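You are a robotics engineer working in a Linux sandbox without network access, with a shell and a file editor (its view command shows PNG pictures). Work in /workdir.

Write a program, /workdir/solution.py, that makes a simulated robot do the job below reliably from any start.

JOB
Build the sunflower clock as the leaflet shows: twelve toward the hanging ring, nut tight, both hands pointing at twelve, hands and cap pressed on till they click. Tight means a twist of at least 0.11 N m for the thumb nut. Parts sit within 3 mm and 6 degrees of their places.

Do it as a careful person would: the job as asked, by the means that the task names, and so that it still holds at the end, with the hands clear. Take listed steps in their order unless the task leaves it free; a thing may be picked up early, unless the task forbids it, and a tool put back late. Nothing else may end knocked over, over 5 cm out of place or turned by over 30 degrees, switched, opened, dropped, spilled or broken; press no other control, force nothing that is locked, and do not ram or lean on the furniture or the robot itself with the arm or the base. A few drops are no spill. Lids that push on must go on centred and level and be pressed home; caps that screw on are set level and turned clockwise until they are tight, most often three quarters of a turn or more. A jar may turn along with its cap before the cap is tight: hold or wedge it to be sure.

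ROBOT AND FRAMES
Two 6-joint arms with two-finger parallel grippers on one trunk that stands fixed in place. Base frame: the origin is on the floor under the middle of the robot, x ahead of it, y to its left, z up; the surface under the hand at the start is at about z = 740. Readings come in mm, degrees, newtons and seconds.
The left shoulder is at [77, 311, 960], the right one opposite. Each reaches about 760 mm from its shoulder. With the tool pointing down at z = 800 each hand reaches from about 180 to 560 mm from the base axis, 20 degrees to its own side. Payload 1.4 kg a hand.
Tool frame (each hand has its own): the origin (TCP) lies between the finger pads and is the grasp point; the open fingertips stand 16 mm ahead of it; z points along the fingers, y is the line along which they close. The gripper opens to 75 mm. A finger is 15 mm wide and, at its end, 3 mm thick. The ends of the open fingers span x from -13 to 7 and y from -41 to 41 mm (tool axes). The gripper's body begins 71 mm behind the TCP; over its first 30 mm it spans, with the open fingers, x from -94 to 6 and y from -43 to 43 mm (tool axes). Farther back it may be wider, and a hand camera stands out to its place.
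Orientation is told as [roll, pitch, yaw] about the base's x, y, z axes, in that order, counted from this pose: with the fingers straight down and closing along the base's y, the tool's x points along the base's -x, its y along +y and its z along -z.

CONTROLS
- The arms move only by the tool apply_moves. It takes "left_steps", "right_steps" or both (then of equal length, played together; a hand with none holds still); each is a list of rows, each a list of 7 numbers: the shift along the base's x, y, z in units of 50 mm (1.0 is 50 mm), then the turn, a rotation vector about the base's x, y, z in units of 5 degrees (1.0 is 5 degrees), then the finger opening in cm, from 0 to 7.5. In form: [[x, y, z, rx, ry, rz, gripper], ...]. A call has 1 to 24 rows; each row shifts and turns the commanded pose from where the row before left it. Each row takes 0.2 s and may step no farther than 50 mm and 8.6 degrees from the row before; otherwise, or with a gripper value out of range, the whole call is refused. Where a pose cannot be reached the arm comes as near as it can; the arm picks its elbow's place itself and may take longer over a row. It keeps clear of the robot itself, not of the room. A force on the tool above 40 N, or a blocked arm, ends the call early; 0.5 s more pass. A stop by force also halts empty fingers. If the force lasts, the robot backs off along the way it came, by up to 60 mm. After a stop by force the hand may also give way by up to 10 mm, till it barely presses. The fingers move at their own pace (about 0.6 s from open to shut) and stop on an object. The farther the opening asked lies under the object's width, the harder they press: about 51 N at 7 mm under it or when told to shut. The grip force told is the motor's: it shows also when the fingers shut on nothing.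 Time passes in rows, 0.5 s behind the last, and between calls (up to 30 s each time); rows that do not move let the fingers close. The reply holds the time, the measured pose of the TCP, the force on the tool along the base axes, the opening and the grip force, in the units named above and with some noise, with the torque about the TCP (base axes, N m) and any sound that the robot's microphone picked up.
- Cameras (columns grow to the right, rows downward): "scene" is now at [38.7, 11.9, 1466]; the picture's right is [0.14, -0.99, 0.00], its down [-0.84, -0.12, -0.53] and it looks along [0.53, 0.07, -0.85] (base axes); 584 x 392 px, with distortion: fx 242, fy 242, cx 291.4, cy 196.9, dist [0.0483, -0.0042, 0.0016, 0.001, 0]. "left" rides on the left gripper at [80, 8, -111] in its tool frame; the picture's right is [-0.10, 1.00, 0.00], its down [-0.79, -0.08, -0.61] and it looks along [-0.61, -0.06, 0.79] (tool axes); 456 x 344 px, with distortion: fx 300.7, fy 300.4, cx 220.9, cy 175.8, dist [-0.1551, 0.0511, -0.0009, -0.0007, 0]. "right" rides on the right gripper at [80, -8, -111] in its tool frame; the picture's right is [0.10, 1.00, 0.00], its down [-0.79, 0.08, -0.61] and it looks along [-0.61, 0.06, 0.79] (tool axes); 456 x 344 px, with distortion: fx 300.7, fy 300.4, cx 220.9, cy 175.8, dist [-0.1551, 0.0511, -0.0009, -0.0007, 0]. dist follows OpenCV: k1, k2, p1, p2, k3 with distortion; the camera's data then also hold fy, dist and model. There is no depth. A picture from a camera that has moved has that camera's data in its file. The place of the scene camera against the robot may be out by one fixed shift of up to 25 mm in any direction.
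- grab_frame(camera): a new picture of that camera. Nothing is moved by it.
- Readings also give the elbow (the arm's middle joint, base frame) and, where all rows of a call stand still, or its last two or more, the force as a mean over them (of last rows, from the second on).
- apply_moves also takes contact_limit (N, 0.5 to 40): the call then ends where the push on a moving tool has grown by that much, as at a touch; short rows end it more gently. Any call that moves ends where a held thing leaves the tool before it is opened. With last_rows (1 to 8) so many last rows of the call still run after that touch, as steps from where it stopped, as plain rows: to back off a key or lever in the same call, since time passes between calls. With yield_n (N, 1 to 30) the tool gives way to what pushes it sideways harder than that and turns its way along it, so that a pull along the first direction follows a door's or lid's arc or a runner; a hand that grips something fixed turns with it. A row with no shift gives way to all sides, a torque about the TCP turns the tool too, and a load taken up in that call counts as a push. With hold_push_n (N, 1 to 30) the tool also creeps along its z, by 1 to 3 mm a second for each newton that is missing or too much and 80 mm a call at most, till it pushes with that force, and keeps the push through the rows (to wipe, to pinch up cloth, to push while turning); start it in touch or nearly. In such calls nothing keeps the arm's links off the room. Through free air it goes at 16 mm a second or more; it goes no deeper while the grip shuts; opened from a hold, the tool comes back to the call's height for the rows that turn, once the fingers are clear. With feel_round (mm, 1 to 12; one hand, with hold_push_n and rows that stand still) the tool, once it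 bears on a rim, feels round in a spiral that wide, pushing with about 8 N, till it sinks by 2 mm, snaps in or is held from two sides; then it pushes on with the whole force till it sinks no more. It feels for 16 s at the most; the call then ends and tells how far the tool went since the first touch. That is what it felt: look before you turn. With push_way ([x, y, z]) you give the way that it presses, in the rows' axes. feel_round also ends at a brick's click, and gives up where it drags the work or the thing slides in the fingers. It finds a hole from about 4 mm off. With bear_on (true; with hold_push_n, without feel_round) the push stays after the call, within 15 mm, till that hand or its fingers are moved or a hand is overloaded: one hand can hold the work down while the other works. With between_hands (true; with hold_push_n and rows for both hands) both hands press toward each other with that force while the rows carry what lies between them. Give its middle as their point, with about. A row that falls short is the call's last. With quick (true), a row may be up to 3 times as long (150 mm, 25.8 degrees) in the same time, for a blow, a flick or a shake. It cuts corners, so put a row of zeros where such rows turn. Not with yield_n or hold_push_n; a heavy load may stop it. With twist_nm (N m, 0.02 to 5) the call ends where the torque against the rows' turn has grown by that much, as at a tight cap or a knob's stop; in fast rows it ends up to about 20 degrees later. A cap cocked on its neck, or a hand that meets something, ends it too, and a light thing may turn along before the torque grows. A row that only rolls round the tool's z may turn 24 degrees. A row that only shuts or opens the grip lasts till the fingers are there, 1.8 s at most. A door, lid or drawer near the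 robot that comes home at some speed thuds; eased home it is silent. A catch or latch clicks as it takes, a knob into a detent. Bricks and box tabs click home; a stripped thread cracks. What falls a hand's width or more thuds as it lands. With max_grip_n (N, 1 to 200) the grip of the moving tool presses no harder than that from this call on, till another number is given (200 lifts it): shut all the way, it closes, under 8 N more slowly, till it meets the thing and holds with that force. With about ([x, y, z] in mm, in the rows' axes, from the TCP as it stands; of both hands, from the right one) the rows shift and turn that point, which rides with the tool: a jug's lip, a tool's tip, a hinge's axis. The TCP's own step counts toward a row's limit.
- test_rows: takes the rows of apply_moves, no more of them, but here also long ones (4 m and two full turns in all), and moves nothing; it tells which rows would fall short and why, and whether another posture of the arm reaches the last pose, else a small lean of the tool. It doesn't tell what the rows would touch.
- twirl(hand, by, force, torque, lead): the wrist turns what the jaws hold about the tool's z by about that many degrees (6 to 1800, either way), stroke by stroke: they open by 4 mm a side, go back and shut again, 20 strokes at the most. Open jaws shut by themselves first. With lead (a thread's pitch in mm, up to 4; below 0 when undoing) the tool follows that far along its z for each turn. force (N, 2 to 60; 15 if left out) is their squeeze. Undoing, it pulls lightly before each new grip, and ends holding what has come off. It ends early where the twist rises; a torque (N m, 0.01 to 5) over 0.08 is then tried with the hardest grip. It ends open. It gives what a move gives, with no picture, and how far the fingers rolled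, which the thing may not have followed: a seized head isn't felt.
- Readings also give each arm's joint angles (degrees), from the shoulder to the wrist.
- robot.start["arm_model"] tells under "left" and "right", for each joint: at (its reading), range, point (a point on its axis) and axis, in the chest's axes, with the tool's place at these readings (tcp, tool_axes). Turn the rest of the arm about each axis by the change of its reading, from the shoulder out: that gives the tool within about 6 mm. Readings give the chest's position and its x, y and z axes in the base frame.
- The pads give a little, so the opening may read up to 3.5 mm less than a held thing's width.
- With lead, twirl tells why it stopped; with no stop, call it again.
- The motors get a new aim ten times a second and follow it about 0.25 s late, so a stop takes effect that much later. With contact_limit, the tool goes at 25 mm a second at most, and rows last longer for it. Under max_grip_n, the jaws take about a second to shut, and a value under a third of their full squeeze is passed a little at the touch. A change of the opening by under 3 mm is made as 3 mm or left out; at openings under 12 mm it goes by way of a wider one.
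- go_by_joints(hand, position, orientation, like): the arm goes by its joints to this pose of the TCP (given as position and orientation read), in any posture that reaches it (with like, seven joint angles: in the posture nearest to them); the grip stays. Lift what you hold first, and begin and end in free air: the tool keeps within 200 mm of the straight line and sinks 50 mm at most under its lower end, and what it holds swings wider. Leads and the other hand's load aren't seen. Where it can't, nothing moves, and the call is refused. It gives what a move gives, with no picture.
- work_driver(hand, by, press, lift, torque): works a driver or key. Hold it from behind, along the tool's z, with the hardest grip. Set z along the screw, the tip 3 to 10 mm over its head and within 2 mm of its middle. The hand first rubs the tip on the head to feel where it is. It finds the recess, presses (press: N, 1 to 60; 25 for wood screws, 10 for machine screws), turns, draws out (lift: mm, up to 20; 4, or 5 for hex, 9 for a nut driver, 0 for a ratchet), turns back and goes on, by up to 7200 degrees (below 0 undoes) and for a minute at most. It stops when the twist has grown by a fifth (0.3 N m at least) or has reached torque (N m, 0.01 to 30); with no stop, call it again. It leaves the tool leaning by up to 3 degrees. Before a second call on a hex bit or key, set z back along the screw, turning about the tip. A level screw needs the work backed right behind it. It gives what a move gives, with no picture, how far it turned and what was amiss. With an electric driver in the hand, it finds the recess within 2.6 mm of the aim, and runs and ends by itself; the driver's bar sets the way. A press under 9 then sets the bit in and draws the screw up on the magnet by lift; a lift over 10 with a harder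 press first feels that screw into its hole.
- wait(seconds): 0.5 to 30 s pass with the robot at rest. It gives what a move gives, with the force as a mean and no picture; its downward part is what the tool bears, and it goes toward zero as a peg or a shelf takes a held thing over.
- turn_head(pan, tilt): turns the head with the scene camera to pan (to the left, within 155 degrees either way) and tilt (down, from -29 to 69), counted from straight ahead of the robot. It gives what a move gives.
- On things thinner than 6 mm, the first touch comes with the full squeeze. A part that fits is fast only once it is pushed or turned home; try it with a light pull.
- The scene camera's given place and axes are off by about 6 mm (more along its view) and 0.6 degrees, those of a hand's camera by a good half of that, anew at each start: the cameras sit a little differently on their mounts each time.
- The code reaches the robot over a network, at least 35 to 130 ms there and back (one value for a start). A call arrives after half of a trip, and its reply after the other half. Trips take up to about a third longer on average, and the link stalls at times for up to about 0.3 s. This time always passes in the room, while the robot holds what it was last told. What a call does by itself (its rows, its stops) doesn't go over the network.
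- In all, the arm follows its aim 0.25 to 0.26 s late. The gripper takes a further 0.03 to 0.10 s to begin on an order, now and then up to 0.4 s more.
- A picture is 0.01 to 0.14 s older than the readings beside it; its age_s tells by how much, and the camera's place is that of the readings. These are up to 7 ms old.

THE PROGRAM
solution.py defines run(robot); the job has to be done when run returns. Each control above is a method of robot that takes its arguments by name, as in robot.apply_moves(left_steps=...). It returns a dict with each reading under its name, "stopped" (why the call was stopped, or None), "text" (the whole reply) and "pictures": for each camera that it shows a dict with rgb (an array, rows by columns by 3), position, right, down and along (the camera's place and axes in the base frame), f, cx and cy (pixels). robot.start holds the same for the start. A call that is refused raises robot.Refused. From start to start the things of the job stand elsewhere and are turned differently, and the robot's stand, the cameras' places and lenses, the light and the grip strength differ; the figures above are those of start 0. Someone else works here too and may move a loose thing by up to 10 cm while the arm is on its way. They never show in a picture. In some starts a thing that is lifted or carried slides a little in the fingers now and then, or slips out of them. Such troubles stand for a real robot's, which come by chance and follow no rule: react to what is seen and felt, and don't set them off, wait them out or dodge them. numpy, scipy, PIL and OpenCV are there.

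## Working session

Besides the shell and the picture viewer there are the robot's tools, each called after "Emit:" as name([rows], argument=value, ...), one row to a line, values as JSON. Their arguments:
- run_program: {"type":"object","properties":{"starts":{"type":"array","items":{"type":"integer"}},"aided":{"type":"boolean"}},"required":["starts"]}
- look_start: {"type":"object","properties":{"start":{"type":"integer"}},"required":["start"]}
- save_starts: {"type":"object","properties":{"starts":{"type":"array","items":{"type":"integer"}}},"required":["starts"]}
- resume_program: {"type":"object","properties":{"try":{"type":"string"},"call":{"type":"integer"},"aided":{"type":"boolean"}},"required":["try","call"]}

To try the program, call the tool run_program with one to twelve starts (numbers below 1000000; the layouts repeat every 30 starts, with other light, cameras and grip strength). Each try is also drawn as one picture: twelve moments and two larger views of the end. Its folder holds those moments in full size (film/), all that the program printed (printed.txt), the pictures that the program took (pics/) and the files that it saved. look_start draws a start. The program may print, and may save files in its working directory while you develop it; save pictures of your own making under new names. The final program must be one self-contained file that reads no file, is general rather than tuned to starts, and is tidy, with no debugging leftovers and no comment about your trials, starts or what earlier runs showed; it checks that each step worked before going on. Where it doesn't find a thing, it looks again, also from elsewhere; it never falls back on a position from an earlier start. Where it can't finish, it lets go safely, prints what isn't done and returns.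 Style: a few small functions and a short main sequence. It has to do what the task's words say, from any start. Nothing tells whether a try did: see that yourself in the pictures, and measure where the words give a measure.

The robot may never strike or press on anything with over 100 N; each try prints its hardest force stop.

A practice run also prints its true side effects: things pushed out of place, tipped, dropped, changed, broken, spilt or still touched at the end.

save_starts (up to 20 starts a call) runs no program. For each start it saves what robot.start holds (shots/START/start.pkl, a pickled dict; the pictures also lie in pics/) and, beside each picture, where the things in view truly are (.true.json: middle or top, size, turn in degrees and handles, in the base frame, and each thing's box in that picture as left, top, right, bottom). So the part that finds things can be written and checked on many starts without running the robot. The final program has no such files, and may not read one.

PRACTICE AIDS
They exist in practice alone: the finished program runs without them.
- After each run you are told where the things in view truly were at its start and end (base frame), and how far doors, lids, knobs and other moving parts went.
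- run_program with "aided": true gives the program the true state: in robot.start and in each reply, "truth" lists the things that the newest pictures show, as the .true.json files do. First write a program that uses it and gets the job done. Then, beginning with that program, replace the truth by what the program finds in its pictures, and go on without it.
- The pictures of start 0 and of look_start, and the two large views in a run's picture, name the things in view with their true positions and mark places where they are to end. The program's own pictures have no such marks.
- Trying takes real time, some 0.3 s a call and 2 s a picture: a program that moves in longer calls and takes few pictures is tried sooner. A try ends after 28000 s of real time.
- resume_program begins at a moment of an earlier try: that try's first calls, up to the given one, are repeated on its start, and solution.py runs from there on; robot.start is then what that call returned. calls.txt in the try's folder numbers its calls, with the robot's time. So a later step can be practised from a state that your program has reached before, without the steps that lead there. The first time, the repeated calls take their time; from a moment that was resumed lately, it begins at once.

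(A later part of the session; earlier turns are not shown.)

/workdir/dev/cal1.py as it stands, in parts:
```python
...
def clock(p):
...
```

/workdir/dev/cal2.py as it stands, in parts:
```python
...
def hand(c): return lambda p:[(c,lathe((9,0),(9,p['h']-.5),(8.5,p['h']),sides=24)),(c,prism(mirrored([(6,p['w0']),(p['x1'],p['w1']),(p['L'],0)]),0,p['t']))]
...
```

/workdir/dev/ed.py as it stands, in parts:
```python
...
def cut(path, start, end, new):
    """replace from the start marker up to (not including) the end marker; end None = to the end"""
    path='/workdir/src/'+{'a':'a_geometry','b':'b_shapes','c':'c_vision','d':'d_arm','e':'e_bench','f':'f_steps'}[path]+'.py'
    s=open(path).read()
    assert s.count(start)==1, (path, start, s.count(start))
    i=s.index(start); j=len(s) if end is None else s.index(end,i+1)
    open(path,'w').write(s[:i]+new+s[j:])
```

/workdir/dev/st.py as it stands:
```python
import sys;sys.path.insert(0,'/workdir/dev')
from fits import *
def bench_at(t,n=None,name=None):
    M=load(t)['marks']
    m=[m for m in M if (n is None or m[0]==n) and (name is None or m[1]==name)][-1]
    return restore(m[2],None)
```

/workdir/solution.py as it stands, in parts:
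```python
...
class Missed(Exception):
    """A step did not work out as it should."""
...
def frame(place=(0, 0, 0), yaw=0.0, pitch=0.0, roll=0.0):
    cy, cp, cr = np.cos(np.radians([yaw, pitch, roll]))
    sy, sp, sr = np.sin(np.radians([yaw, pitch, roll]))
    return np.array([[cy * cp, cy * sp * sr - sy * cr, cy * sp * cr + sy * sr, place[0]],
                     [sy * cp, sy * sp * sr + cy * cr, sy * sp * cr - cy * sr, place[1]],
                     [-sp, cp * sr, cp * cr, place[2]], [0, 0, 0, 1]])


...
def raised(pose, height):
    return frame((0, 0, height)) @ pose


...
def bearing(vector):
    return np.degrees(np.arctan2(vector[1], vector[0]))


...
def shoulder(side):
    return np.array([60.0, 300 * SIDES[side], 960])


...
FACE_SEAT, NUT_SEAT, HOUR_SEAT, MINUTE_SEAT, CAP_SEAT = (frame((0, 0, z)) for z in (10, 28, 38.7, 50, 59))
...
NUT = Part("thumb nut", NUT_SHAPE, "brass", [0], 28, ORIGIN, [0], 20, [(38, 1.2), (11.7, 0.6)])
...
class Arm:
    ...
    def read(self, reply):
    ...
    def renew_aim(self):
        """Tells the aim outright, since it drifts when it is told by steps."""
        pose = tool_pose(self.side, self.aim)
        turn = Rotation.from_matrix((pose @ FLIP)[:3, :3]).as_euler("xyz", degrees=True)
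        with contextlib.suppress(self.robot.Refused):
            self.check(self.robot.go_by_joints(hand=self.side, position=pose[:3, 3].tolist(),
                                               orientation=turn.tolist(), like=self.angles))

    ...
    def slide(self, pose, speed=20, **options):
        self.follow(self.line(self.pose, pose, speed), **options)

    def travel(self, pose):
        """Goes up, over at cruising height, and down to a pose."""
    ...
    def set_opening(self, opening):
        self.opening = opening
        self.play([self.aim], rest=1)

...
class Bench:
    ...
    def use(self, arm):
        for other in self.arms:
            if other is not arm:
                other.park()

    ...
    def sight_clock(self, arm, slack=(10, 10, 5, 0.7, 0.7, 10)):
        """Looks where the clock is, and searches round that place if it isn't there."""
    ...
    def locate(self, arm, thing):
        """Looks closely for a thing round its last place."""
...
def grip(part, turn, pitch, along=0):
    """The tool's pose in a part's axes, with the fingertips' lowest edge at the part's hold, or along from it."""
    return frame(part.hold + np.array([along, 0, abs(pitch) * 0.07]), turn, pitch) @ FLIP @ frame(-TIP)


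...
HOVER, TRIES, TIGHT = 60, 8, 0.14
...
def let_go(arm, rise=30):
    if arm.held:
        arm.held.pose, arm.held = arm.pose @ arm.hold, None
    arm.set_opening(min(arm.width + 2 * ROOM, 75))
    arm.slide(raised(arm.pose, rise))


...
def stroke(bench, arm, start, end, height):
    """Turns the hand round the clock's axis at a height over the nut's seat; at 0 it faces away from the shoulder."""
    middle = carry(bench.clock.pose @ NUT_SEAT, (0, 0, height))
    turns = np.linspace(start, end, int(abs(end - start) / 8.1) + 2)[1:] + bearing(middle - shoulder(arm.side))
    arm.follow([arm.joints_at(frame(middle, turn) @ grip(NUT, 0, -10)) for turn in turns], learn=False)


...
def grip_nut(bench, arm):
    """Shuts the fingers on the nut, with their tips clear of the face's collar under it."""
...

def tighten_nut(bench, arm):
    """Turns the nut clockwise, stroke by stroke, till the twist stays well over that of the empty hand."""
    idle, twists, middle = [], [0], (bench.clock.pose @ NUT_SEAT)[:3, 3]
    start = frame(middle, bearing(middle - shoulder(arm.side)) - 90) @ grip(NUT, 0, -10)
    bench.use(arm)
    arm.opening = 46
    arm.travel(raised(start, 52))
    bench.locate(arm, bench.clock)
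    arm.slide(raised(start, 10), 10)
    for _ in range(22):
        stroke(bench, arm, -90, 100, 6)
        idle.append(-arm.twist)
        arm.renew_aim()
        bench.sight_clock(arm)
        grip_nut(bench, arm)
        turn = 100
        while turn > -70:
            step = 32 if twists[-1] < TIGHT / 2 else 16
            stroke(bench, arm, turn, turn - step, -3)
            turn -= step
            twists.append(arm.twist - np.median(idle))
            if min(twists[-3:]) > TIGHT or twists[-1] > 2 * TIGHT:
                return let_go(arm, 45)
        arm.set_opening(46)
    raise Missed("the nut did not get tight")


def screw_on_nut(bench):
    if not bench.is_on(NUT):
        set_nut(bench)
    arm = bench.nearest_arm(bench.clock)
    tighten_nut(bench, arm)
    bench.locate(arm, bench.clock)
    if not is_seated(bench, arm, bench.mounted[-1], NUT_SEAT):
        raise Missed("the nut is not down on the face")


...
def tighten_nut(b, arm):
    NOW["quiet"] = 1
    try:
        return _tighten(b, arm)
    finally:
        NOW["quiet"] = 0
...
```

```bash
cd /workdir; cat src/c_vision*; cat dev/build.py; cat dev/ed.py; cat dev/twists.py; cat dev/ends.py
```

```text
# ---------------------------------------------------------------- seeing

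def ramp(value, zero, one):
    return np.clip((value - zero) / (one - zero), 0, 1)


TINTS = {  # how much a hue, saturation and brightness look like each colour, from 0 to 1
    "yellow": lambda h, s, v: ramp(s * h, 8, 38) * (0.4 + 0.6 * ramp(h, 34, 42)) * ramp(h, 88, 70) * ramp(v, 0.1, 0.35),
    "green": lambda h, s, v: ramp(h, 50, 90) * ramp(h, 180, 150) * ramp(s, 0.1, 0.28),
    "orange": lambda h, s, v: ramp(h, 70, 48) * ramp(h, 10, 22) * ramp(s, 0.15, 0.85),
    "brass": lambda h, s, v: ramp(h, 70, 52) * ramp(h, 28, 38) * ramp(s, 0.3, 0.75) * ramp(v, 1.3, 0.5),
    "brown": lambda h, s, v: ramp(h, 44, 28) * ramp(h, -25, -5) * ramp(s, 0.08, 0.3) * ramp(v, 0.8, 0.45),
    "red": lambda h, s, v: ramp(abs(h), 20, 6) * ramp(s, 0.25, 0.65),
    "white": lambda h, s, v: ramp(v, 0.3, 1.0) * ramp(s, 0.45, 0.2),
    "grey": lambda h, s, v: ramp(s, 0.32, 0.2) * ramp(v, 0.15, 0.22) * ramp(v, 0.66, 0.56),
    "dark": lambda h, s, v: ramp(v, 0.6, 0.15) * ramp(s, 0.8, 0.3),
    "hole": lambda h, s, v: 1 - v ** 0.4,
}


def tint(rgb, colour):
    h, s, v = np.moveaxis(cv2.cvtColor(np.float32(rgb), cv2.COLOR_RGB2HSV), -1, 0)
    return TINTS[colour](wrap(h - 90) + 90, s, v)


def white_balance(picture):
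    rgb = picture["rgb"] / 255
    grey = rgb[(tint(rgb, "grey") > 0.5) & (rgb.max(2) > 0.3)]
    return np.median(grey[:, 1:2] / grey, axis=0) if len(grey) > 500 else np.ones(3)


def camera_pose(picture):
    pose = frame(picture["position"])
    pose[:3, :3] = Rotation.from_matrix(np.c_[picture["right"], picture["down"], picture["along"]]).as_matrix()
    return pose


class View:
    """A picture, the pose it was taken from, and the (shape, pose) pairs known to stand in it."""

    def __init__(self, picture, gains, pose, things=()):
        rgb = np.float32(picture["rgb"]) / 255
        self.rgb = np.float32(np.clip(rgb * (gains + (1 - gains) * ramp(rgb, 0.9, 1)), 0, 1))
        self.focal = np.array([picture["f"], picture.get("fy", picture["f"])])
        self.centre = np.array([picture["cx"], picture["cy"]])
        self.distortion = picture.get("dist", np.zeros(5))
        self.pose, self.things = pose, list(things)

    @property
    def eye(self):
        return self.pose[:3, 3]

    def project(self, points):
        local = carry(inv(self.pose), points)
        x, y = np.moveaxis(np.clip(local[..., :2] / np.maximum(local[..., 2:], 1e-3), -3, 3), -1, 0)
        k1, k2, p1, p2, k3 = self.distortion
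        rr = np.minimum(x * x + y * y, 3)
        scale = 1 + rr * (k1 + rr * (k2 + rr * k3))
        return np.stack([x * scale + 2 * p1 * x * y + p2 * (rr + 2 * x * x),
                         y * scale + 2 * p2 * x * y + p1 * (rr + 2 * y * y)], -1) * self.focal + self.centre

    def sample(self, pixels):
        return cv2.remap(self.rgb, np.float32(pixels), None, cv2.INTER_CUBIC,
                         borderMode=cv2.BORDER_REPLICATE).clip(0, 1)

    def covers(self, pixels):
        return np.all((pixels > 4) & (pixels < np.array(self.rgb.shape[1::-1]) - 5), axis=-1)

    def cast(self, points, extra=()):
        """Along the rays through the points: how far behind each the first thing lies, and its colour."""
        rays = points - self.eye
        ways = unit(rays)
        depth, colour = np.full(len(rays), np.inf), np.full(len(rays), "", "U8")
        for shape, pose in [*self.things, *extra]:
            eye = carry(inv(pose), self.eye)
            near = np.flatnonzero((ways @ (self.eye - pose[:3, 3])) ** 2 > eye @ eye - shape.radius ** 2)
            distance, hit = shape.cast(eye, ways[near] @ pose[:3, :3])
            first = distance < depth[near]
            depth[near[first]], colour[near[first]] = distance[first], hit[first]
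        return depth - norm(rays, axis=1), colour

    def look_up(self, points, room=-8):
        """The colours at a 2-D array of points, and which of them are in view with some room behind them."""
        pixels = self.project(points)
        free = self.cast(points.reshape(-1, 3))[0].reshape(points.shape[:2]) > room
        return self.sample(pixels), self.covers(pixels) & free


def outline(view, shape, pose):
    """The marks on a shape's visible outline, with their colours and outward normals in the picture."""
    points = carry(pose, shape.marks[:, :3])
    way, one, other = (shape.marks[:, i:i + 3] @ pose[:3, :3].T for i in (3, 6, 9))
    rays = points - view.eye
    index = np.flatnonzero(((one * rays).sum(1) * (other * rays).sum(1) < 0) & view.covers(view.project(points)))
    points, rays, way = points[index], rays[index], way[index]
    out = unit(np.cross(rays, way))
    out *= (np.sign((out * (one + other)[index]).sum(1)) * (rays @ view.pose[:3, 2]) / view.focal[0])[:, None]
    colours = shape.colours[shape.marks[index, 12].astype(int)]
    keep = np.isin(colours, [*TINTS, "metal"])
    for offset, allowance in ((-2.5, 10), (-1, 4), (1, 10), (3, 10)):
        behind, seen = view.cast(points + offset * out, [(shape, pose)])
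        keep &= ((seen == colours) == (offset < 0)) & (behind > -allowance - 3 * norm(offset * out, axis=1))
    pixels = view.project(points)
    normals = unit(view.project(points + 0.1 * way) - pixels)[:, ::-1] * [1, -1]
    normals *= np.sign((normals * (view.project(points + out) - pixels)).sum(1))[:, None]
    return shape.marks[index[keep], :3], colours[keep], pixels[keep], normals[keep]


def find_edges(view, colours, pixels, normals, reach):
    """Along each normal: the offset in pixels at which the colour ends, and how sure that is."""
    steps = np.arange(-reach - 3, reach + 3.01, 0.5)
    lines = pixels[:, None] + steps[:, None] * normals[:, None]
    strips = sum(view.sample(lines + k * normals[:, None, ::-1] * [1, -1]) for k in (-1, 0, 1)) / 3
    drop = np.full(strips.shape[:2], 0.12)
    for colour in set(colours) - {"metal"}:
        own = tint(strips[colours == colour], colour)
        drop[colours == colour] = -6.3 * gaussian_filter1d(own, 2.5, axis=1, order=1)
    slope = norm(gaussian_filter1d(strips, 1.2, axis=1, order=1), axis=2)
    peak = (slope >= np.roll(slope, 1, 1)) & (slope > np.roll(slope, -1, 1)) & (abs(steps) <= reach)
    best = (peak * drop * np.sqrt(slope) * np.exp(-0.5 * (steps / reach) ** 2)).argmax(1).clip(1, len(steps) - 2)
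    row = np.arange(len(best))
    before, at, after = (slope[row, best + k] for k in (-1, 0, 1))
    fine = np.clip((before - after) / np.minimum(before - 2 * at + after, -1e-9), -1, 1) / 4
    return steps[best] + fine, ramp(drop[row, best], 0.02, 0.16) * ramp(at, 0.003, 0.012) * peak[row, best]


def edge_terms(view, shape, pose, reach):
    """Per outline mark: how it moves with the pose, how far off it is, and its weight."""
    marks, colours, pixels, normals = outline(view, shape, pose)
    if len(marks) == 0:
        return np.zeros((0, 8))
    slopes = rates(lambda change: (view.project(carry(nudge(pose, change), marks)) * normals).sum(1), np.zeros(6))
    return np.column_stack([slopes, *find_edges(view, colours, pixels, normals, reach)])


def fit(view, shape, guess, slack, reaches=(12, 8, 5, 3, 2, 2), axes=np.eye(4), first_step=np.zeros(3)):
    """The pose near a guess that lays the shape's outline on the picture's edges, and the share that agrees.

    The slack tells how far the pose may stray along and round some axes that are fixed to the shape.
    """
    stray = rates(lambda change: gap(axes, nudge(np.eye(4), change) @ axes) / slack, np.zeros(6))
    pose, pull = frame(first_step) @ guess, stray.T @ stray
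    for reach in reaches:
        terms = edge_terms(view, shape, pose, reach)
        if len(terms) < 12:
            return pose, 0.0
        slopes, offsets, sure = terms[:, :6], terms[:, 6], terms[:, 7]
        change, back = np.zeros(6), gap(pose, guess)
        for scale in np.geomspace(reach, reach / 5, 6):
            weights = sure / (1 + ((offsets - slopes @ change) / scale) ** 2) ** 2
            change = np.linalg.solve(slopes.T @ (slopes * weights[:, None]) + pull,
                                     slopes.T @ (weights * offsets) + pull @ back)
        pose = nudge(pose, change)
    return pose, float(np.mean((sure > 0.2) & (abs(offsets - slopes @ change) < 1)))


def fit_round(view, shape, guess, slack, axes=np.eye(4)):
    """A close fit at the guess or, if that agrees clearly less, the best of some looser fits round it."""
    pose, share = fit(view, shape, guess, slack, (4, 3, 2, 2), axes)
    if share > 0.8:
        return pose, share
    steps = box((-4, 0, 4), (-4, 0, 4)) @ view.pose[:3, :2].T
    other = max((fit(view, shape, guess, slack, (10, 6, 4, 2, 2), axes, step) for step in steps), key=second)
    return other if other[1] > share + 0.12 else (pose, share)


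def stencil(shape, colour, yaw, slant, step):
    """What a shape covers of a plan view, seen at a slant, and a band round that."""
    solids = [carry(frame(yaw=yaw), points) for own, points in shape.solids if own == colour]
    flat = [(points[:, :2] + points[:, 2:] * slant) / step for points in solids]
    band = max(2, round(6 / step))
    half = int(max(abs(points).max() for points in flat)) + band + 2
    inner = np.zeros((2 * half + 1, 2 * half + 1), np.uint8)
    for points in flat:
        cv2.fillConvexPoly(inner, cv2.convexHull(np.int32((points + half) * 16)), 1, shift=4)
    grown = cv2.dilate(inner, cv2.getStructuringElement(cv2.MORPH_ELLIPSE, (2 * band + 1, 2 * band + 1)))
    return np.float32(inner), np.float32(grown - inner)


def search(view, shape, colour, yaws, middle, half, step):
    """Yields (score, pose), best first, where the picture, laid flat, has a patch of that colour and shape."""
    x, y = np.meshgrid(*(np.arange(-reach, reach, step) for reach in half))
    points = np.stack([x, y, 0 * x], -1) + middle
    rgb, seen = view.look_up(points, 15)
    seen = cv2.erode(np.float32(seen), np.ones((5, 5)))
    wide = np.ones((int(shape.points[:, 1].max() / step) * 2 + 5,) * 2)
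    own = cv2.morphologyEx(np.float32(tint(rgb, colour) * seen), cv2.MORPH_TOPHAT, wide)
    ray = middle - view.eye
    scores = []
    for yaw in yaws:
        means = []
        for mask in stencil(shape, colour, yaw, ray[:2] / max(-ray[2], 20), step):
            total, area = (cv2.filter2D(image, -1, mask, borderType=cv2.BORDER_CONSTANT) for image in (own, seen))
            means.append((total / np.maximum(area, 0.5), area / mask.sum()))
        scores.append((means[0][0] - means[1][0]) * ramp(means[0][1], 0.2, 0.8) * ramp(means[1][1], 0.1, 0.5))
    best, turn = np.max(scores, 0), np.argmax(scores, 0)
    while best.max() > 0:
        at = np.unravel_index(best.argmax(), best.shape)
        pose = frame(points[at], yaws[turn[at]])
        yield float(best[at]), pose
        best[norm(carry(inv(pose), points) / (1.3, 0.8, 1), axis=2) < shape.radius] = 0


Sighting = namedtuple("Sighting", "pose score part")


def closer_look(view, part, pose, slack, reaches):
    """Fits a part to a patch of its colour, in each way that it may lie there."""
    guesses = [(part, pose)] + [(part, pose @ frame((10, 0, 0), 180))] * (part is PETAL)
    if part is CAP:
        guesses += [(CAP_ON_SIDE, pose @ frame(yaw=yaw)) for yaw in range(0, 360, 30)]
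    pose, share, part = max(((*fit(view, kind.shape, guess, slack, reaches), kind) for kind, guess in guesses),
                            key=lambda one: one[1] + 0.05 * one[2].upright)
    if part is CAP:
        red = view.sample(view.project(carry(pose, [lathe((radius, 12)) for radius in (1, 2, 3, 4)])))[..., 0]
        part = CAP_ON_TOP if red.min() < 0.57 * np.percentile(red, 75) else CAP  # its hole is dark
    if part is FACE:
        pose, match = toward_twelve(view, pose)
        share *= ramp(match, 0.2, 0.5)
    return Sighting(pose, share, part)


def spot(view, part, middle, half, step, count, resting):
    """The likeliest few sightings of a part; resting(pose) tells the height and slack it has there."""
    found = []
    reaches = np.geomspace(2 + max(6, part.shape.radius / 7) * view.focal[0] / norm(middle - view.eye), 2, 5)
    for score, pose in itertools.islice(search(view, part.shape, part.colour, part.yaws, middle, half, step), count):
        height, slack = resting(pose)
        ray = pose[:3, 3] - view.eye
        seen = closer_look(view, part, frame(ray * (height - pose[2, 3]) / ray[2]) @ pose, slack, reaches)
        found.append(seen._replace(score=min(2 * score, 1) * seen.score))
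    return sorted(found, key=second, reverse=True)


def turned_like(clock, other):
    """The star looks the same every 45 degrees: of those poses, the one that points most like another."""
    return clock @ frame(yaw=45 * round(wrap(heading(other) - heading(clock)) / 45))


def toward_ring(view, clock):
    """A clock pose, turned so that it points at the hanging ring if that stands out."""
    circles = np.array([lathe((radius, 0)) + RING for radius in (12, 5, 19)])
    shifted = np.vstack([circles + (x, y, 0) for x in (-2, 0, 2) for y in (-2, 0, 2)])

    def contrast(pose):
        rgb, seen = view.look_up(carry(pose, shifted))
        on, inside, outside = np.moveaxis(rgb[..., 2].reshape(9, 3, -1), 1, 0)
        return max(np.mean(on - np.maximum(inside, outside), axis=1).max() * seen.mean(), 0.03)

    return max((clock @ frame(yaw=yaw) for yaw in range(0, 360, 45)), key=contrast)


@functools.cache
def dial():
    """Points in rings round the face, and how light its numerals and its pointer make each."""
    drawing, font = np.zeros((700, 700), np.float32), cv2.FONT_HERSHEY_SIMPLEX
    for hour in range(1, 13):
        width, height = cv2.getTextSize(str(hour), font, 2.6, 10)[0]
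        x, y = 350 + 258 * np.sin(hour * np.pi / 6), 350 - 258 * np.cos(hour * np.pi / 6)
        cv2.putText(drawing, str(hour), (int(x - width / 2) + 3, int(y + height / 2) - 4), font, 2.6, 1, 10)
    cv2.fillConvexPoly(drawing, np.array([(350, 145), (325, 190), (375, 190)]), 1)
    points = np.array([lathe((radius, 5.5), sides=720) for radius in range(28, 63)])
    pixels = np.float32(350 - 5 * points[..., 1::-1])
    light = cv2.remap(cv2.GaussianBlur(drawing, (0, 0), 5), pixels, None, cv2.INTER_LINEAR)
    return points, light - light.mean()


def toward_twelve(view, face):
    """A face pose, turned so that it points at the twelve, and how well the numerals match."""
    points, drawn = dial()
    rgb, seen = view.look_up(carry(face, points))
    light = (rgb[..., 2] - rgb[..., 2][seen].sum() / max(seen.sum(), 1)) * seen
    match = np.fft.irfft(np.fft.rfft(light) * np.fft.rfft(drawn).conj()).sum(0)
    return face @ frame(yaw=match.argmax() / 2), match.max() / (norm(light) * norm(drawn) + 1e-9)
"""build.py lib|dev|final|<name> [try call]   (resume from the last mark at that call)"""
import sys,glob,pickle,base64,zlib
mode=sys.argv[1]
src=''.join(open(f).read() for f in sorted(glob.glob('/workdir/src/*.py')))
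shim=open('/workdir/dev/shim.py').read()
open('/workdir/dev/lib.py','w').write(src+shim)
if mode=='lib': sys.exit()
if mode!='final':
    src+='\n'+shim
    if mode!='dev': src+='\n'+open(f'/workdir/dev/{mode}.py').read()
    src+='\n'+open('/workdir/dev/traces.py').read()
    if len(sys.argv)>2:
        d=(glob.glob(f'/workdir/runs/{sys.argv[2]}') or glob.glob(f'/workdir/runs/{sys.argv[2]}*'))[0]
        marks=[m for m in pickle.load(open(d+'/log.pkl','rb'))['marks'] if m[0]==int(sys.argv[3])]
        print('resume',d,[m[1] for m in marks])
        src+=f"\nRESUME = zlib.decompress(base64.b64decode({base64.b64encode(zlib.compress(marks[-1][2]))!r}))\n"
open('/workdir/solution.py','w').write(src)
compile(src,'solution.py','exec')
def sub(path, old, new):
    path='/workdir/src/'+{'a':'a_geometry','b':'b_shapes','c':'c_vision','d':'d_arm','e':'e_bench','f':'f_steps'}[path]+'.py'
    s=open(path).read()
    assert s.count(old)==1, (path, old, s.count(old))
    open(path,'w').write(s.replace(old,new))
def cut(path, start, end, new):
    """replace from the start marker up to (not including) the end marker; end None = to the end"""
    path='/workdir/src/'+{'a':'a_geometry','b':'b_shapes','c':'c_vision','d':'d_arm','e':'e_bench','f':'f_steps'}[path]+'.py'
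    s=open(path).read()
    assert s.count(start)==1, (path, start, s.count(start))
    i=s.index(start); j=len(s) if end is None else s.index(end,i+1)
    open(path,'w').write(s[:i]+new+s[j:])
import sys,re,glob,numpy as np
first=[];rest=[];byz={}
for d in sorted(sum([glob.glob(f'/workdir/runs/{p}*') for p in sys.argv[1:]],[])):
    idle=[];out=[];k=0
    for l in open(d+'/say.txt'):
        if '] tighten_nut' in l: out.append('|')
        if '   stroke' not in l: continue
        m=re.search(r'stroke (-?\d+) tw (\S+) Tz (\S+)',l); e,t=int(m[1]),float(m[2])
        z=re.search(r'\[\(\[\S+ \S+ (\S+)\]',l); z=float(z[1]) if z else 0
        tip=float(re.search(r'tip \[.* (\S+) *\] head',l)[1])
        if e==100: idle.append(-t);k=0;out.append([])
        else:
            net=t-np.median(idle);out[-1].append(round(net*100))
            if z>=807 or z==0: (first if k==0 else rest).append(net); byz.setdefault(round(tip),[]).append(net)
            k+=1
    print(d[-12:],[o if o=='|' else max(o) for o in out[:-1] if len(o)],out[-1] if out else '')
print('first',np.percentile(first,(50,90,99,100)).round(2),'rest',np.percentile(rest,(50,90,99,100)).round(2))
for z in sorted(byz): print(z,len(byz[z]),np.percentile(byz[z],(5,50,90,100)).round(2))
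from st import *
import os
ims=[]
for d in sorted(glob.glob(f'/workdir/runs/{sys.argv[1]}*')):
    t=os.path.basename(d)
    F=[f for f in load(t)['fits'] if f['shape'] in ('HOUR_SHAPE','MINUTE_SHAPE') and not pic_file(t,f['n']).endswith('scene.png')]
    n=F[-1]['n']; f=max([f for f in F if f['n']==n],key=lambda f:f['share'])
    v=view_of(t,*f['views'][0]);im=draw(v,eval(f['shape']),f['pose'],2.5,crop=150)[::-1,::-1].copy()
    cv2.putText(im,f"{t[4:]} {n} {f['share']:.2f}",(4,16),0,.55,(255,0,255),2);ims.append(im)
sheet(ims,4)
```

```bash
cd /workdir/dev; python3 twists.py 039 040 2>&1 | cut -c1-200; cat traces.py | head -80
```

```text
039_start102 ['|', 4, 2, 5, 5, 6, 6, 5, 6, 7, 6, 6] [-4, 13, 32]
039_start103 ['|', 10, 9, 8, 8, 6, 6, 6, 6, 7, 6, 8] [2, 14, 28]
039_start106 ['|', 5, 3, 3, 4, 3, 4, 4, 6, 4, 5, 3] [1, 6, 14, 33]
039_start107 ['|', 7, 5, 6, 5, 6, 6, 4, 5, 6, 5, 4] [1, 13, 18, 41]
039_start111 ['|', 7, 7, 5, 6, 8, 6, 7, 6, 6, 5, 6] [1, 11, 29]
039_start115 ['|', 6, 4, 4, 3, 5, 5, 5, 6, 6, 5, 6] [-1, 12, 28, 32]
039_start118 ['|', 7, 8, 4, 5, 4, 6, 6, 5, 5, 5, 4] [-1, 12, 27]
039_start119 ['|', 9, 10, 7, 8, 5, 4, 6, 6, 5, 6, 7] [-1, 9, 31]
/039_start91 ['|', 4, 5, 2, 4, 5, 4, 4, 3, 5, 4, 3] [-4, 6, 16, 40]
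/039_start94 ['|', 9, 6, 6, 6, 8, 7, 5, 5, 8, 6, 7] [2, 10, 25, 55]
/039_start95 ['|', 10, 10, 7, 6, 5, 5, 5, 4, 6, 6, 6] [-3, 10, 23, 37]
/039_start98 ['|', 2, 2, 3, 4, 5, 5, 5, 12, 4, 2, 3] [-1, 2, 14, 30]
040_start120 ['|', 7, 8, 12, 12, 14, 12, 10] [10, 10, 5, 8, 12, 18, 16, 16]
040_start122 ['|', 8, 5, 4, 4, 4, 4, 4, 6, 6, 5, 4] [0, 10, 11, 22, 28]
040_start123 ['|', 2, 5, 7, 4, 6, 6, 4, 6, 5, 5, 7] [-1, 4, 14, 25, 38]
040_start126 ['|', 5, 5, 6, 3, 5, 4, 4, 7, 4, 3, 5] [1, 14, 19, 29]
040_start127 ['|', 4, 6, 6, 8, 5, 6, 5, 5, 5, 4, 5] [1, 6, 20, 31]
040_start129 ['|', 2, 4, 6, 5, 6, 7, 7, 8, 4, 6, 8] [4, 5, 4, 16, 22, 31]
040_start130 ['|', 5, 5, 3, 5, 6, 6, 5, 5, 4, 6, 5] [0, 16, 20, 28]
040_start131 ['|', 6, 4, 6, 2, 5, 4, 6, 6, 4, 6, 4] [2, 15, 21, 29]
040_start134 ['|', 5, 4, 7, 5, 5, 6, 5, 5, 5, 4, 4] [0, 9, 14, 23, 37]
040_start135 ['|', 4, 4, 5, 4, 5, 5, 6, 6, 5, 6, 4] [-1, 4, 19, 19, 34]
040_start138 ['|', 2, 6, 3, 3, 5, 4, 4, 3, 5, 4, 6, 39, '|'] [46]
040_start139 ['|', 7, 4, 1, 18, 6, 18, '|', 5, 4, 3, 4, 3, 14] [19, 26]
first [0.01 0.04 0.06 0.06] rest [0.03 0.06 0.1  0.18]
27 3 [0.02 0.04 0.07 0.07]
28 53 [-0.01  0.03  0.1   0.18]
29 232 [-0.02  0.03  0.06  0.18]
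30 442 [-0.01  0.03  0.06  0.1 ]
31 375 [-0.01  0.03  0.06  0.08]
32 279 [-0.01  0.03  0.06  0.09]
33 44 [0.   0.03 0.06 0.08]

ret = lambda r, pre, *a, **k: say("  ->", brief(r))
for _n in "centre_clock set_petal set_face set_nut tighten_nut press_on shift_clock fetch set_down drag approach insert lift free_hand".split():
    trace(None, _n)
trace(None, "close_in", ret, before=False, mark=False)
trace(None, "mount")
trace(None, "is_seated", lambda r, pre, b, arm, th, seat: say("  seated", r, th.part.name, gap(b.clock.pose @ seat, FITS[-1]["pose"]), "share", NOW["share"], true_gap(th, b, seat)), before=False, mark=False)
trace(None, "strays")
trace(None, "stroke", lambda r, pre, b, arm, a, e, h: say("   stroke", e, "tw", arm.twist, "Tz", arm.torque, "lag", arm.aim - arm.joints, "w", arm.width, "F", arm.force, "grip", NOW["reply"].get(arm.side + "_finger_force"), "tip", carry(inv(b.clock.pose) @ arm.pose, TIP), "head", heading(b.clock.pose), [(t["centre"], t["yaw"], t["tilt"]) for t in NOW["truth"] if t["name"] == "thumb nut"]), before=False, mark=False)
trace(Arm, "push", lambda r, pre, arm, f, *a: say("   push", f, arm.clicked, "z", arm.held and (arm.pose @ arm.hold)[2, 3] - STAR, "lag", arm.aim - arm.joints, "F", arm.force), before=False, mark=False)
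trace(Arm, "press", lambda r, pre, arm, f, *a: say("   press", f, arm.clicked, "z", arm.held and (arm.pose @ arm.hold)[2, 3] - STAR, "F", arm.force), before=False, mark=False)
trace(Bench, "read_dial", lambda r, pre, b, arm: say("  dial", r, "clock", pp(b.clock.pose)), before=False, mark=False)
trace(Bench, "gather")
trace(Bench, "find_clock", lambda r, pre, b: say("  found clock", pp(b.clock.pose), true_near(b.clock, b.clock.pose)), before=False, mark=False)
_follow = Arm.follow
def follow_(arm, path, rest=1, learn=True):
    _follow(arm, path, rest, learn)
    if arm.opening == 0 and not arm.held:
        say("   poke tip", carry(arm.pose, TIP), "aimed", carry(arm.pose_at(path[-1], arm.errors), TIP), "F", arm.force)
Arm.follow = follow_
_tighten = tighten_nut
def tighten_nut(b, arm):
    NOW["quiet"] = 1
    try:
        return _tighten(b, arm)
    finally:
        NOW["quiet"] = 0
trace(None, "pick", lambda r, pre, b, th, arm, tool: say("  picked at", carry(inv(th.pose) @ arm.pose, TIP), "w", arm.width, "F", arm.force), before=False, mark=False)
trace(Bench, "sight_clock", lambda r, pre, b, arm, *a, **k: NOW.get("quiet") or say("  clock", pp(b.clock.pose), "d", gap(pre["clock"], b.clock.pose), "tilt", tilt(b.clock.pose), "share", NOW["share"], true_near(b.clock, b.clock.pose)), before=False, mark=False)
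trace(Bench, "learn_errors", lambda r, pre, b, arm, *a, **k: say("  errors", arm.errors, "clock", pp(b.clock.pose), "tilt", tilt(b.clock.pose)), before=False, mark=False)
trace(Bench, "sight", lambda r, pre, b, arm, th: say("  sight", brief(th), NOW["share"]), before=False, mark=False)
_lower = lower
def lower(*a, **k):
    NOW["quiet"] = 1
    try:
        r = _lower(*a, **k)
        say("  lower ->", r)
        return r
    finally:
        NOW["quiet"] = 0
trace(Bench, "sight_hold", lambda r, pre, b, arm, *a, **k: say("  hold", np.r_[arm.hold[:3, 3]], "d", gap(pre["holds"][b.arms.index(arm)], arm.hold), "share", NOW["share"], "at", pp(arm.pose @ arm.hold), "tilt", tilt(arm.pose @ arm.hold), true_near(arm.held, arm.pose @ arm.hold)), before=False, mark=False)
trace(Bench, "locate", lambda r, pre, b, arm, th: say("  located", brief(th), "tilt", tilt(th.pose), true_near(th, th.pose)), before=False, mark=False)
trace(Bench, "survey", lambda r, pre, b, *a, **k: say("survey missing", [p.name for p in LOOSE if b.missing(p)], "tray", pp(b.tray), "clock", pp(b.clock.pose), *[brief(t) for t in b.loose]), before=False, mark=False)
trace(Arm, "find_fingers", lambda r, pre, arm: say("  mount", gap(arm.told_mount, arm.mount), NOW["share"]), before=False, mark=False)
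trace(Arm, "edge", lambda r, pre, arm, point, shift, turn=0: say("     edge", np.array2string(shift, precision=2), turn * 1.0, "z", carry(arm.pose, point)[2] - STAR, "sh", NOW["share"], "lag", arm.aim - arm.joints, "F", arm.force), before=False, mark=False)
_run = run


def run(robot):
    robot = Spy(robot)
    t0 = time.time()
    try:
        if "main" in globals():
            main(restore(RESUME, robot) if RESUME else Bench(robot))
        else:
            if RESUME:
                Bench.__init__ = lambda self, robot: (vars(self).update(vars(restore(RESUME, robot))), NOW.update(bench=self))[0]
                Bench.calibrate = lambda self: None
                for n, done in (("set_petals", FACE), ("set_face", FACE), ("screw_on_nut", HOUR), ("centre_clock", FACE)):
                    globals()[n] = lambda b, f=globals()[n], done=done: b.is_on(done) or f(b)
                Bench.find_clock = lambda b, f=Bench.find_clock: b.is_on(FACE) or f(b)
                globals()["press_on"] = lambda b, part, seat, f=press_on: b.is_on(part) or f(b, part, seat)
            _run(robot)
    except Exception:
        say(traceback.format_exc())
        print(traceback.format_exc()[-700:])
    finally:
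        if NOW["bench"] and NOW["bench"].clock.pose is not None:
            MARKS.append((NOW["n"], "end", state(NOW["bench"])))
        dump()
        print("calls", NOW["n"], "sim", NOW["t"], "real", round(time.time() - t0), "cpu", round(time.process_time()))
```

```bash
cd /workdir/dev; cp -r ../src /tmp/src040; python3 - <<'EOF'
from ed import *
cut('f','def tighten_nut','def screw_on_nut','''def tighten_nut(bench, arm):
    """Turns the nut clockwise, stroke by stroke, till the twist is well over that of the empty hand.

    Fingertips that sink onto the face feel a little twist too, so a small one counts only right after a fresh grip.
    """
    idle, turn, middle = [], -90, (bench.clock.pose @ NUT_SEAT)[:3, 3]
    start = frame(middle, bearing(middle - shoulder(arm.side)) + turn) @ grip(NUT, 0, -10)
    bench.use(arm)
    arm.opening = 46
    arm.travel(raised(start, 52))
    bench.locate(arm, bench.clock)
    arm.slide(raised(start, 10), 10)
    for _ in range(30):
        stroke(bench, arm, turn, 100, 6)
        idle.append(-arm.twist)
        arm.renew_aim()
        bench.sight_clock(arm)
        grip_nut(bench, arm)
        turn, twists = 100, []
        while turn > -70 and max(twists, default=0) < TIGHT:
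            step = 32 if twists and twists[-1] < TIGHT / 2 else 16
            stroke(bench, arm, turn, turn - step, -3)
            turn -= step
            twists.append(arm.twist - np.median(idle))
        if twists[0] > TIGHT or twists[-1] > 2 * TIGHT:
            return let_go(arm, 45)
        arm.set_opening(46)
    raise Missed("the nut did not get tight")


''')
EOF
python3 build.py final; awk 'length>120{print FILENAME": "FNR": "length}' ../src/*.py; python3 -m pyflakes ../solution.py 2>&1 | head; grep -n "\.force\b" ../src/*.py; python3 - <<'EOF'
import ast,collections,re
s=open('/workdir/solution.py').read()
t=ast.parse(s)
names=collections.Counter(re.findall(r'[A-Za-z_]\w*',s))
for n in ast.walk(t):
    if isinstance(n,(ast.FunctionDef,ast.ClassDef)) and names[n.name]<2: print('unused def',n.name)
    if isinstance(n,ast.Name) and isinstance(n.ctx,ast.Store) and names[n.id]<2: print('unused name',n.id)
    if isinstance(n,ast.Attribute) and isinstance(n.ctx,ast.Store) and names[n.attr]<2: print('unused attr',n.attr)
    if isinstance(n,ast.FunctionDef):
        body=[x.id for x in ast.walk(n) if isinstance(x,ast.Name) and isinstance(x.ctx,ast.Load)]
        for a in n.args.args:
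            if a.arg not in body: print('unused arg',n.name,a.arg)
        for x in ast.walk(n):
            if isinstance(x,ast.Name) and isinstance(x.ctx,ast.Store) and x.id not in body and x.id!='_': print('unused local',n.name,x.id)
EOF
```

```text
../src/d_arm.py: 50: 121
../src/e_bench.py: 270: 122
python3.13: No module named pyflakes
../src/d_arm.py:58:        self.width, self.force, self.angles = reply[side + "_width"], np.array(reply[side + "_wrist_force"]), a
```

```bash
cd /workdir; cat dev/shim.py | head -150; cat dev/e14.py; ls runs/040_start120; cat runs/040_start120/printed.txt | tail -20
```

```text
# ---------------------------------------------------------------- development shim
import pickle, time, os, traceback, base64, zlib
np.set_printoptions(precision=1, suppress=True, linewidth=200)
LOG, FITS, MARKS = [], [], []
NOW = {"t": 0.0, "n": 0, "pic": 0, "truth": [], "bench": None, "loud": True}
ALL_PARTS = {p.name: p for p in (BACK, PETAL, FACE, NUT, HOUR, MINUTE, CAP)}
ALL_PARTS.update(side=CAP_ON_SIDE, top=CAP_ON_TOP)
part_key = lambda p: next(k for k, v in ALL_PARTS.items() if v is p)
RESUME = None
TRUE_NAMES = {"petal": "wooden petal", "face": "seed face", "cap": "end cap"}


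def shape_name(shape):
    for k, v in globals().items():
        if v is shape:
            return k
    for w in range(-3, 80):
        if fingers(w) is shape:
            return f"fingers({w})"


class Spy:
    def __init__(self, robot):
        self.real, self.start, self.Refused = robot, robot.start, robot.Refused

    def __getattr__(self, name):
        if name.startswith("__") or name == "real":

        def call(**kw):
            r = getattr(self.real, name)(**kw)
            NOW["n"] += 1
            NOW["t"] = r.get("t", NOW["t"])
            NOW["reply"] = r
            if r.get("pictures"):
                NOW["pic"] = NOW["n"]
                NOW["truth"] = r.get("truth", [])
            b = NOW["bench"]
            LOG.append((NOW["n"], name, kw, {k: v for k, v in r.items() if k != "pictures"},
                        b and [(a.aim.copy(), a.errors.copy()) for a in b.arms]))
            extra = [l for l in r["text"].split("\n") if l and not l.startswith(("left_", "right_", "chest", "head", "t:")) and "joints allow" not in l and "stops so far" not in l]
            if extra and name != "grab_frame":
                say("   >>", name, " | ".join(extra)[:300])
            return r
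        return call


def say(*a):
    line = " ".join(str(x) for x in [f"[{NOW['n']} {NOW['t']:.0f}s]", *[round(float(x), 2) if isinstance(x, (float, np.floating)) else x for x in a]])
    with open("say.txt", "a") as f:
        f.write(line + "\n")


def pp(P):
    return np.r_[P[:3, 3], heading(P)]


def true_near(thing, pose):
    t = [t for t in NOW["truth"] if t["name"] == TRUE_NAMES.get(thing.part.name, thing.part.name)]
    if not t:
        return ""
    t = min(t, key=lambda t: norm(np.array(t["centre"]) - pose[:3, 3]))
    return f"true {t['centre']} {t['yaw']} tilt {t['tilt']}"


def true_gap(thing, b, seat):
    """true offset of the part's middle from where the seat would put it, in the seat's axes"""
    c = [t for t in NOW["truth"] if t["name"] == "clock back"]
    t = [t for t in NOW["truth"] if t["name"] == TRUE_NAMES.get(thing.part.name, thing.part.name)]
    if not c or not t:
        return ""
    goal = frame((*c[0]["centre"][:2], STAR), c[0]["yaw"] + 90) @ frame((-12, 0, 0)) @ seat
    t = min(t, key=lambda t: norm(np.array(t["centre"]) - goal[:3, 3]))
    mid = (thing.part.shape.points.max(0) + thing.part.shape.points.min(0)) / 2
    return f"TRUE {carry(inv(goal), t['centre']) - mid} yaw {wrap(t['yaw'] + (0 if thing.part is PETAL else 90) - heading(goal)):.0f} tilt {t['tilt']}"


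def state(b):
    things = [b.clock, *b.loose, *b.mounted]
    idx = lambda t: ([i for i, u in enumerate(things) if u is t] + [None])[0]
    return pickle.dumps(dict(
        bench={k: v for k, v in vars(b).items() if k not in ("robot", "arms", "clock", "loose", "mounted", "gone", "way", "failed_ways")},
        things=[{**vars(t), "part": part_key(t.part)} for t in things], nloose=len(b.loose),
        arms=[{**{k: v for k, v in vars(a).items() if k not in ("robot", "picture")}, "held": idx(a.held)} for a in b.arms], n=NOW["n"], t=NOW["t"]))


def restore(blob, robot):
    d = pickle.loads(blob)
    b = Bench.__new__(Bench)
    vars(b).update(d["bench"], robot=robot, gone=[], way=None, failed_ways=[])
    things = []
    for t in d["things"]:
        th = Thing(ALL_PARTS[t["part"]], t["pose"])
        vars(th).update({k: v for k, v in t.items() if k != "part"})
        things.append(th)
    b.clock, b.loose, b.mounted = things[0], things[1:1 + d["nloose"]], things[1 + d["nloose"]:]
    for t in b.mounted:
        t.pose = next((s for s in SLOTS if np.allclose(s, t.pose)), t.pose)
    b.arms = []
    for a in d["arms"]:
        arm = Arm.__new__(Arm)
        vars(arm).update(a, robot=robot, picture=None, held=None if a["held"] is None else things[a["held"]])
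        b.arms.append(arm)
    NOW["n"], NOW["t"], NOW["bench"] = d["n"], d["t"], b
    return b


def dump():
    pickle.dump(dict(log=LOG, fits=FITS, marks=MARKS), open("log.pkl", "wb"))


def brief(x):
    if isinstance(x, Thing):
        return f"{part_key(x.part)}{pp(x.pose)}"
    if isinstance(x, Arm):
        return x.side[0].upper()
    if isinstance(x, Part):
        return x.name
    if isinstance(x, Plan):
        return f"{x.kind} {x.arm.side[0].upper()} tool{pp(x.tool @ FLIP)} lean {tilt(x.tool @ FLIP):.0f} to{pp(x.target)}"
    if isinstance(x, np.ndarray):
        return str(pp(x) if x.shape == (4, 4) else x)
    if isinstance(x, (tuple, list)):
        return "(" + " ".join(brief(y) for y in x) + ")"
    if isinstance(x, (float, np.floating)):
        return f"{x:.2f}"
    if isinstance(x, Bench) or callable(x):
        return ""
    return str(x)


def trace(owner, name, after=None, before=True, mark=True):
    ns = globals() if owner is None else None
    f = ns.get(name) if ns else getattr(owner, name, None)
    if f is None:
        return

    @functools.wraps(f)
    def g(*a, **k):
        if mark and NOW["bench"] and NOW["bench"].clock.pose is not None:
            MARKS.append((NOW["n"], name, state(NOW["bench"])))
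        if before:
            say(name, *[brief(x) for x in a])
        pre = NOW["bench"] and dict(clock=NOW["bench"].clock.pose, holds=[x.hold for x in NOW["bench"].arms])
        try:
            r = f(*a, **k)
        except Missed as e:
            if not getattr(e, "told", 0):

# practice only: let some parts fall over the clock, to try the search for them
_over = over
DROPS = {}


def over(bench, arm, seat, height):
    pose = _over(bench, arm, seat, height)
    part = arm.held.part
    if not DROPS:
        rng = DROPS["rng"] = np.random.default_rng(int(abs(bench.tray[0, 3] * 1000)))
        DROPS.update({"petal": int(rng.integers(2, 8)), "face": 1 if rng.random() < 0.3 else 0})
        DROPS.update({k: int(rng.random() < 0.6) for k in ("thumb nut", "hour hand", "minute hand", "cap")})
        say("DROPS", DROPS)
    if height >= part.entries[0][0] + 22:
        DROPS[part.name] -= 1
        if DROPS[part.name] == 0:
            start = arm.pose
            way = (start - pose)[:3, 3] * (1, 1, 0)
            back = DROPS["rng"].choice([0, 20, 45, 70])
            arm.travel(frame(unit(way) * back + (0, 0, 15 * (back > 0))) @ pose)
            arm.set_opening(75)
            arm.slide(raised(arm.pose, 20))
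            arm.set_opening(0)
            arm.look()
            say("DROPPED", part.name, back, true_near(arm.held, arm.pose @ arm.hold))
            raise Missed("it fell")
    return pose
calls.txt
film
film.png
log.pkl
pics
printed.txt
say.txt
solution.py
Missed: it fell.
Missed: the petal does not sit right.
Missed: the thumb nut is not where it was.
Missed: it fell.
Missed: it fell.
Missed: the minute hand is not where it was.
Missed: the minute hand is not where it was.
Missed: the minute hand is out of reach.
Missed: the minute hand is not where it was.
Missed: the minute hand is not where it was.
Missed: the minute hand is not where it was.
Missed: the minute hand is not where it was.
Not done: gave up after 8 tries. On the clock: ['petal', 'petal', 'petal', 'petal', 'petal', 'petal', 'petal', 'petal', 'face', 'thumb nut', 'hour hand'].
calls 1361 sim 1691.6 real 2902 cpu 163
```

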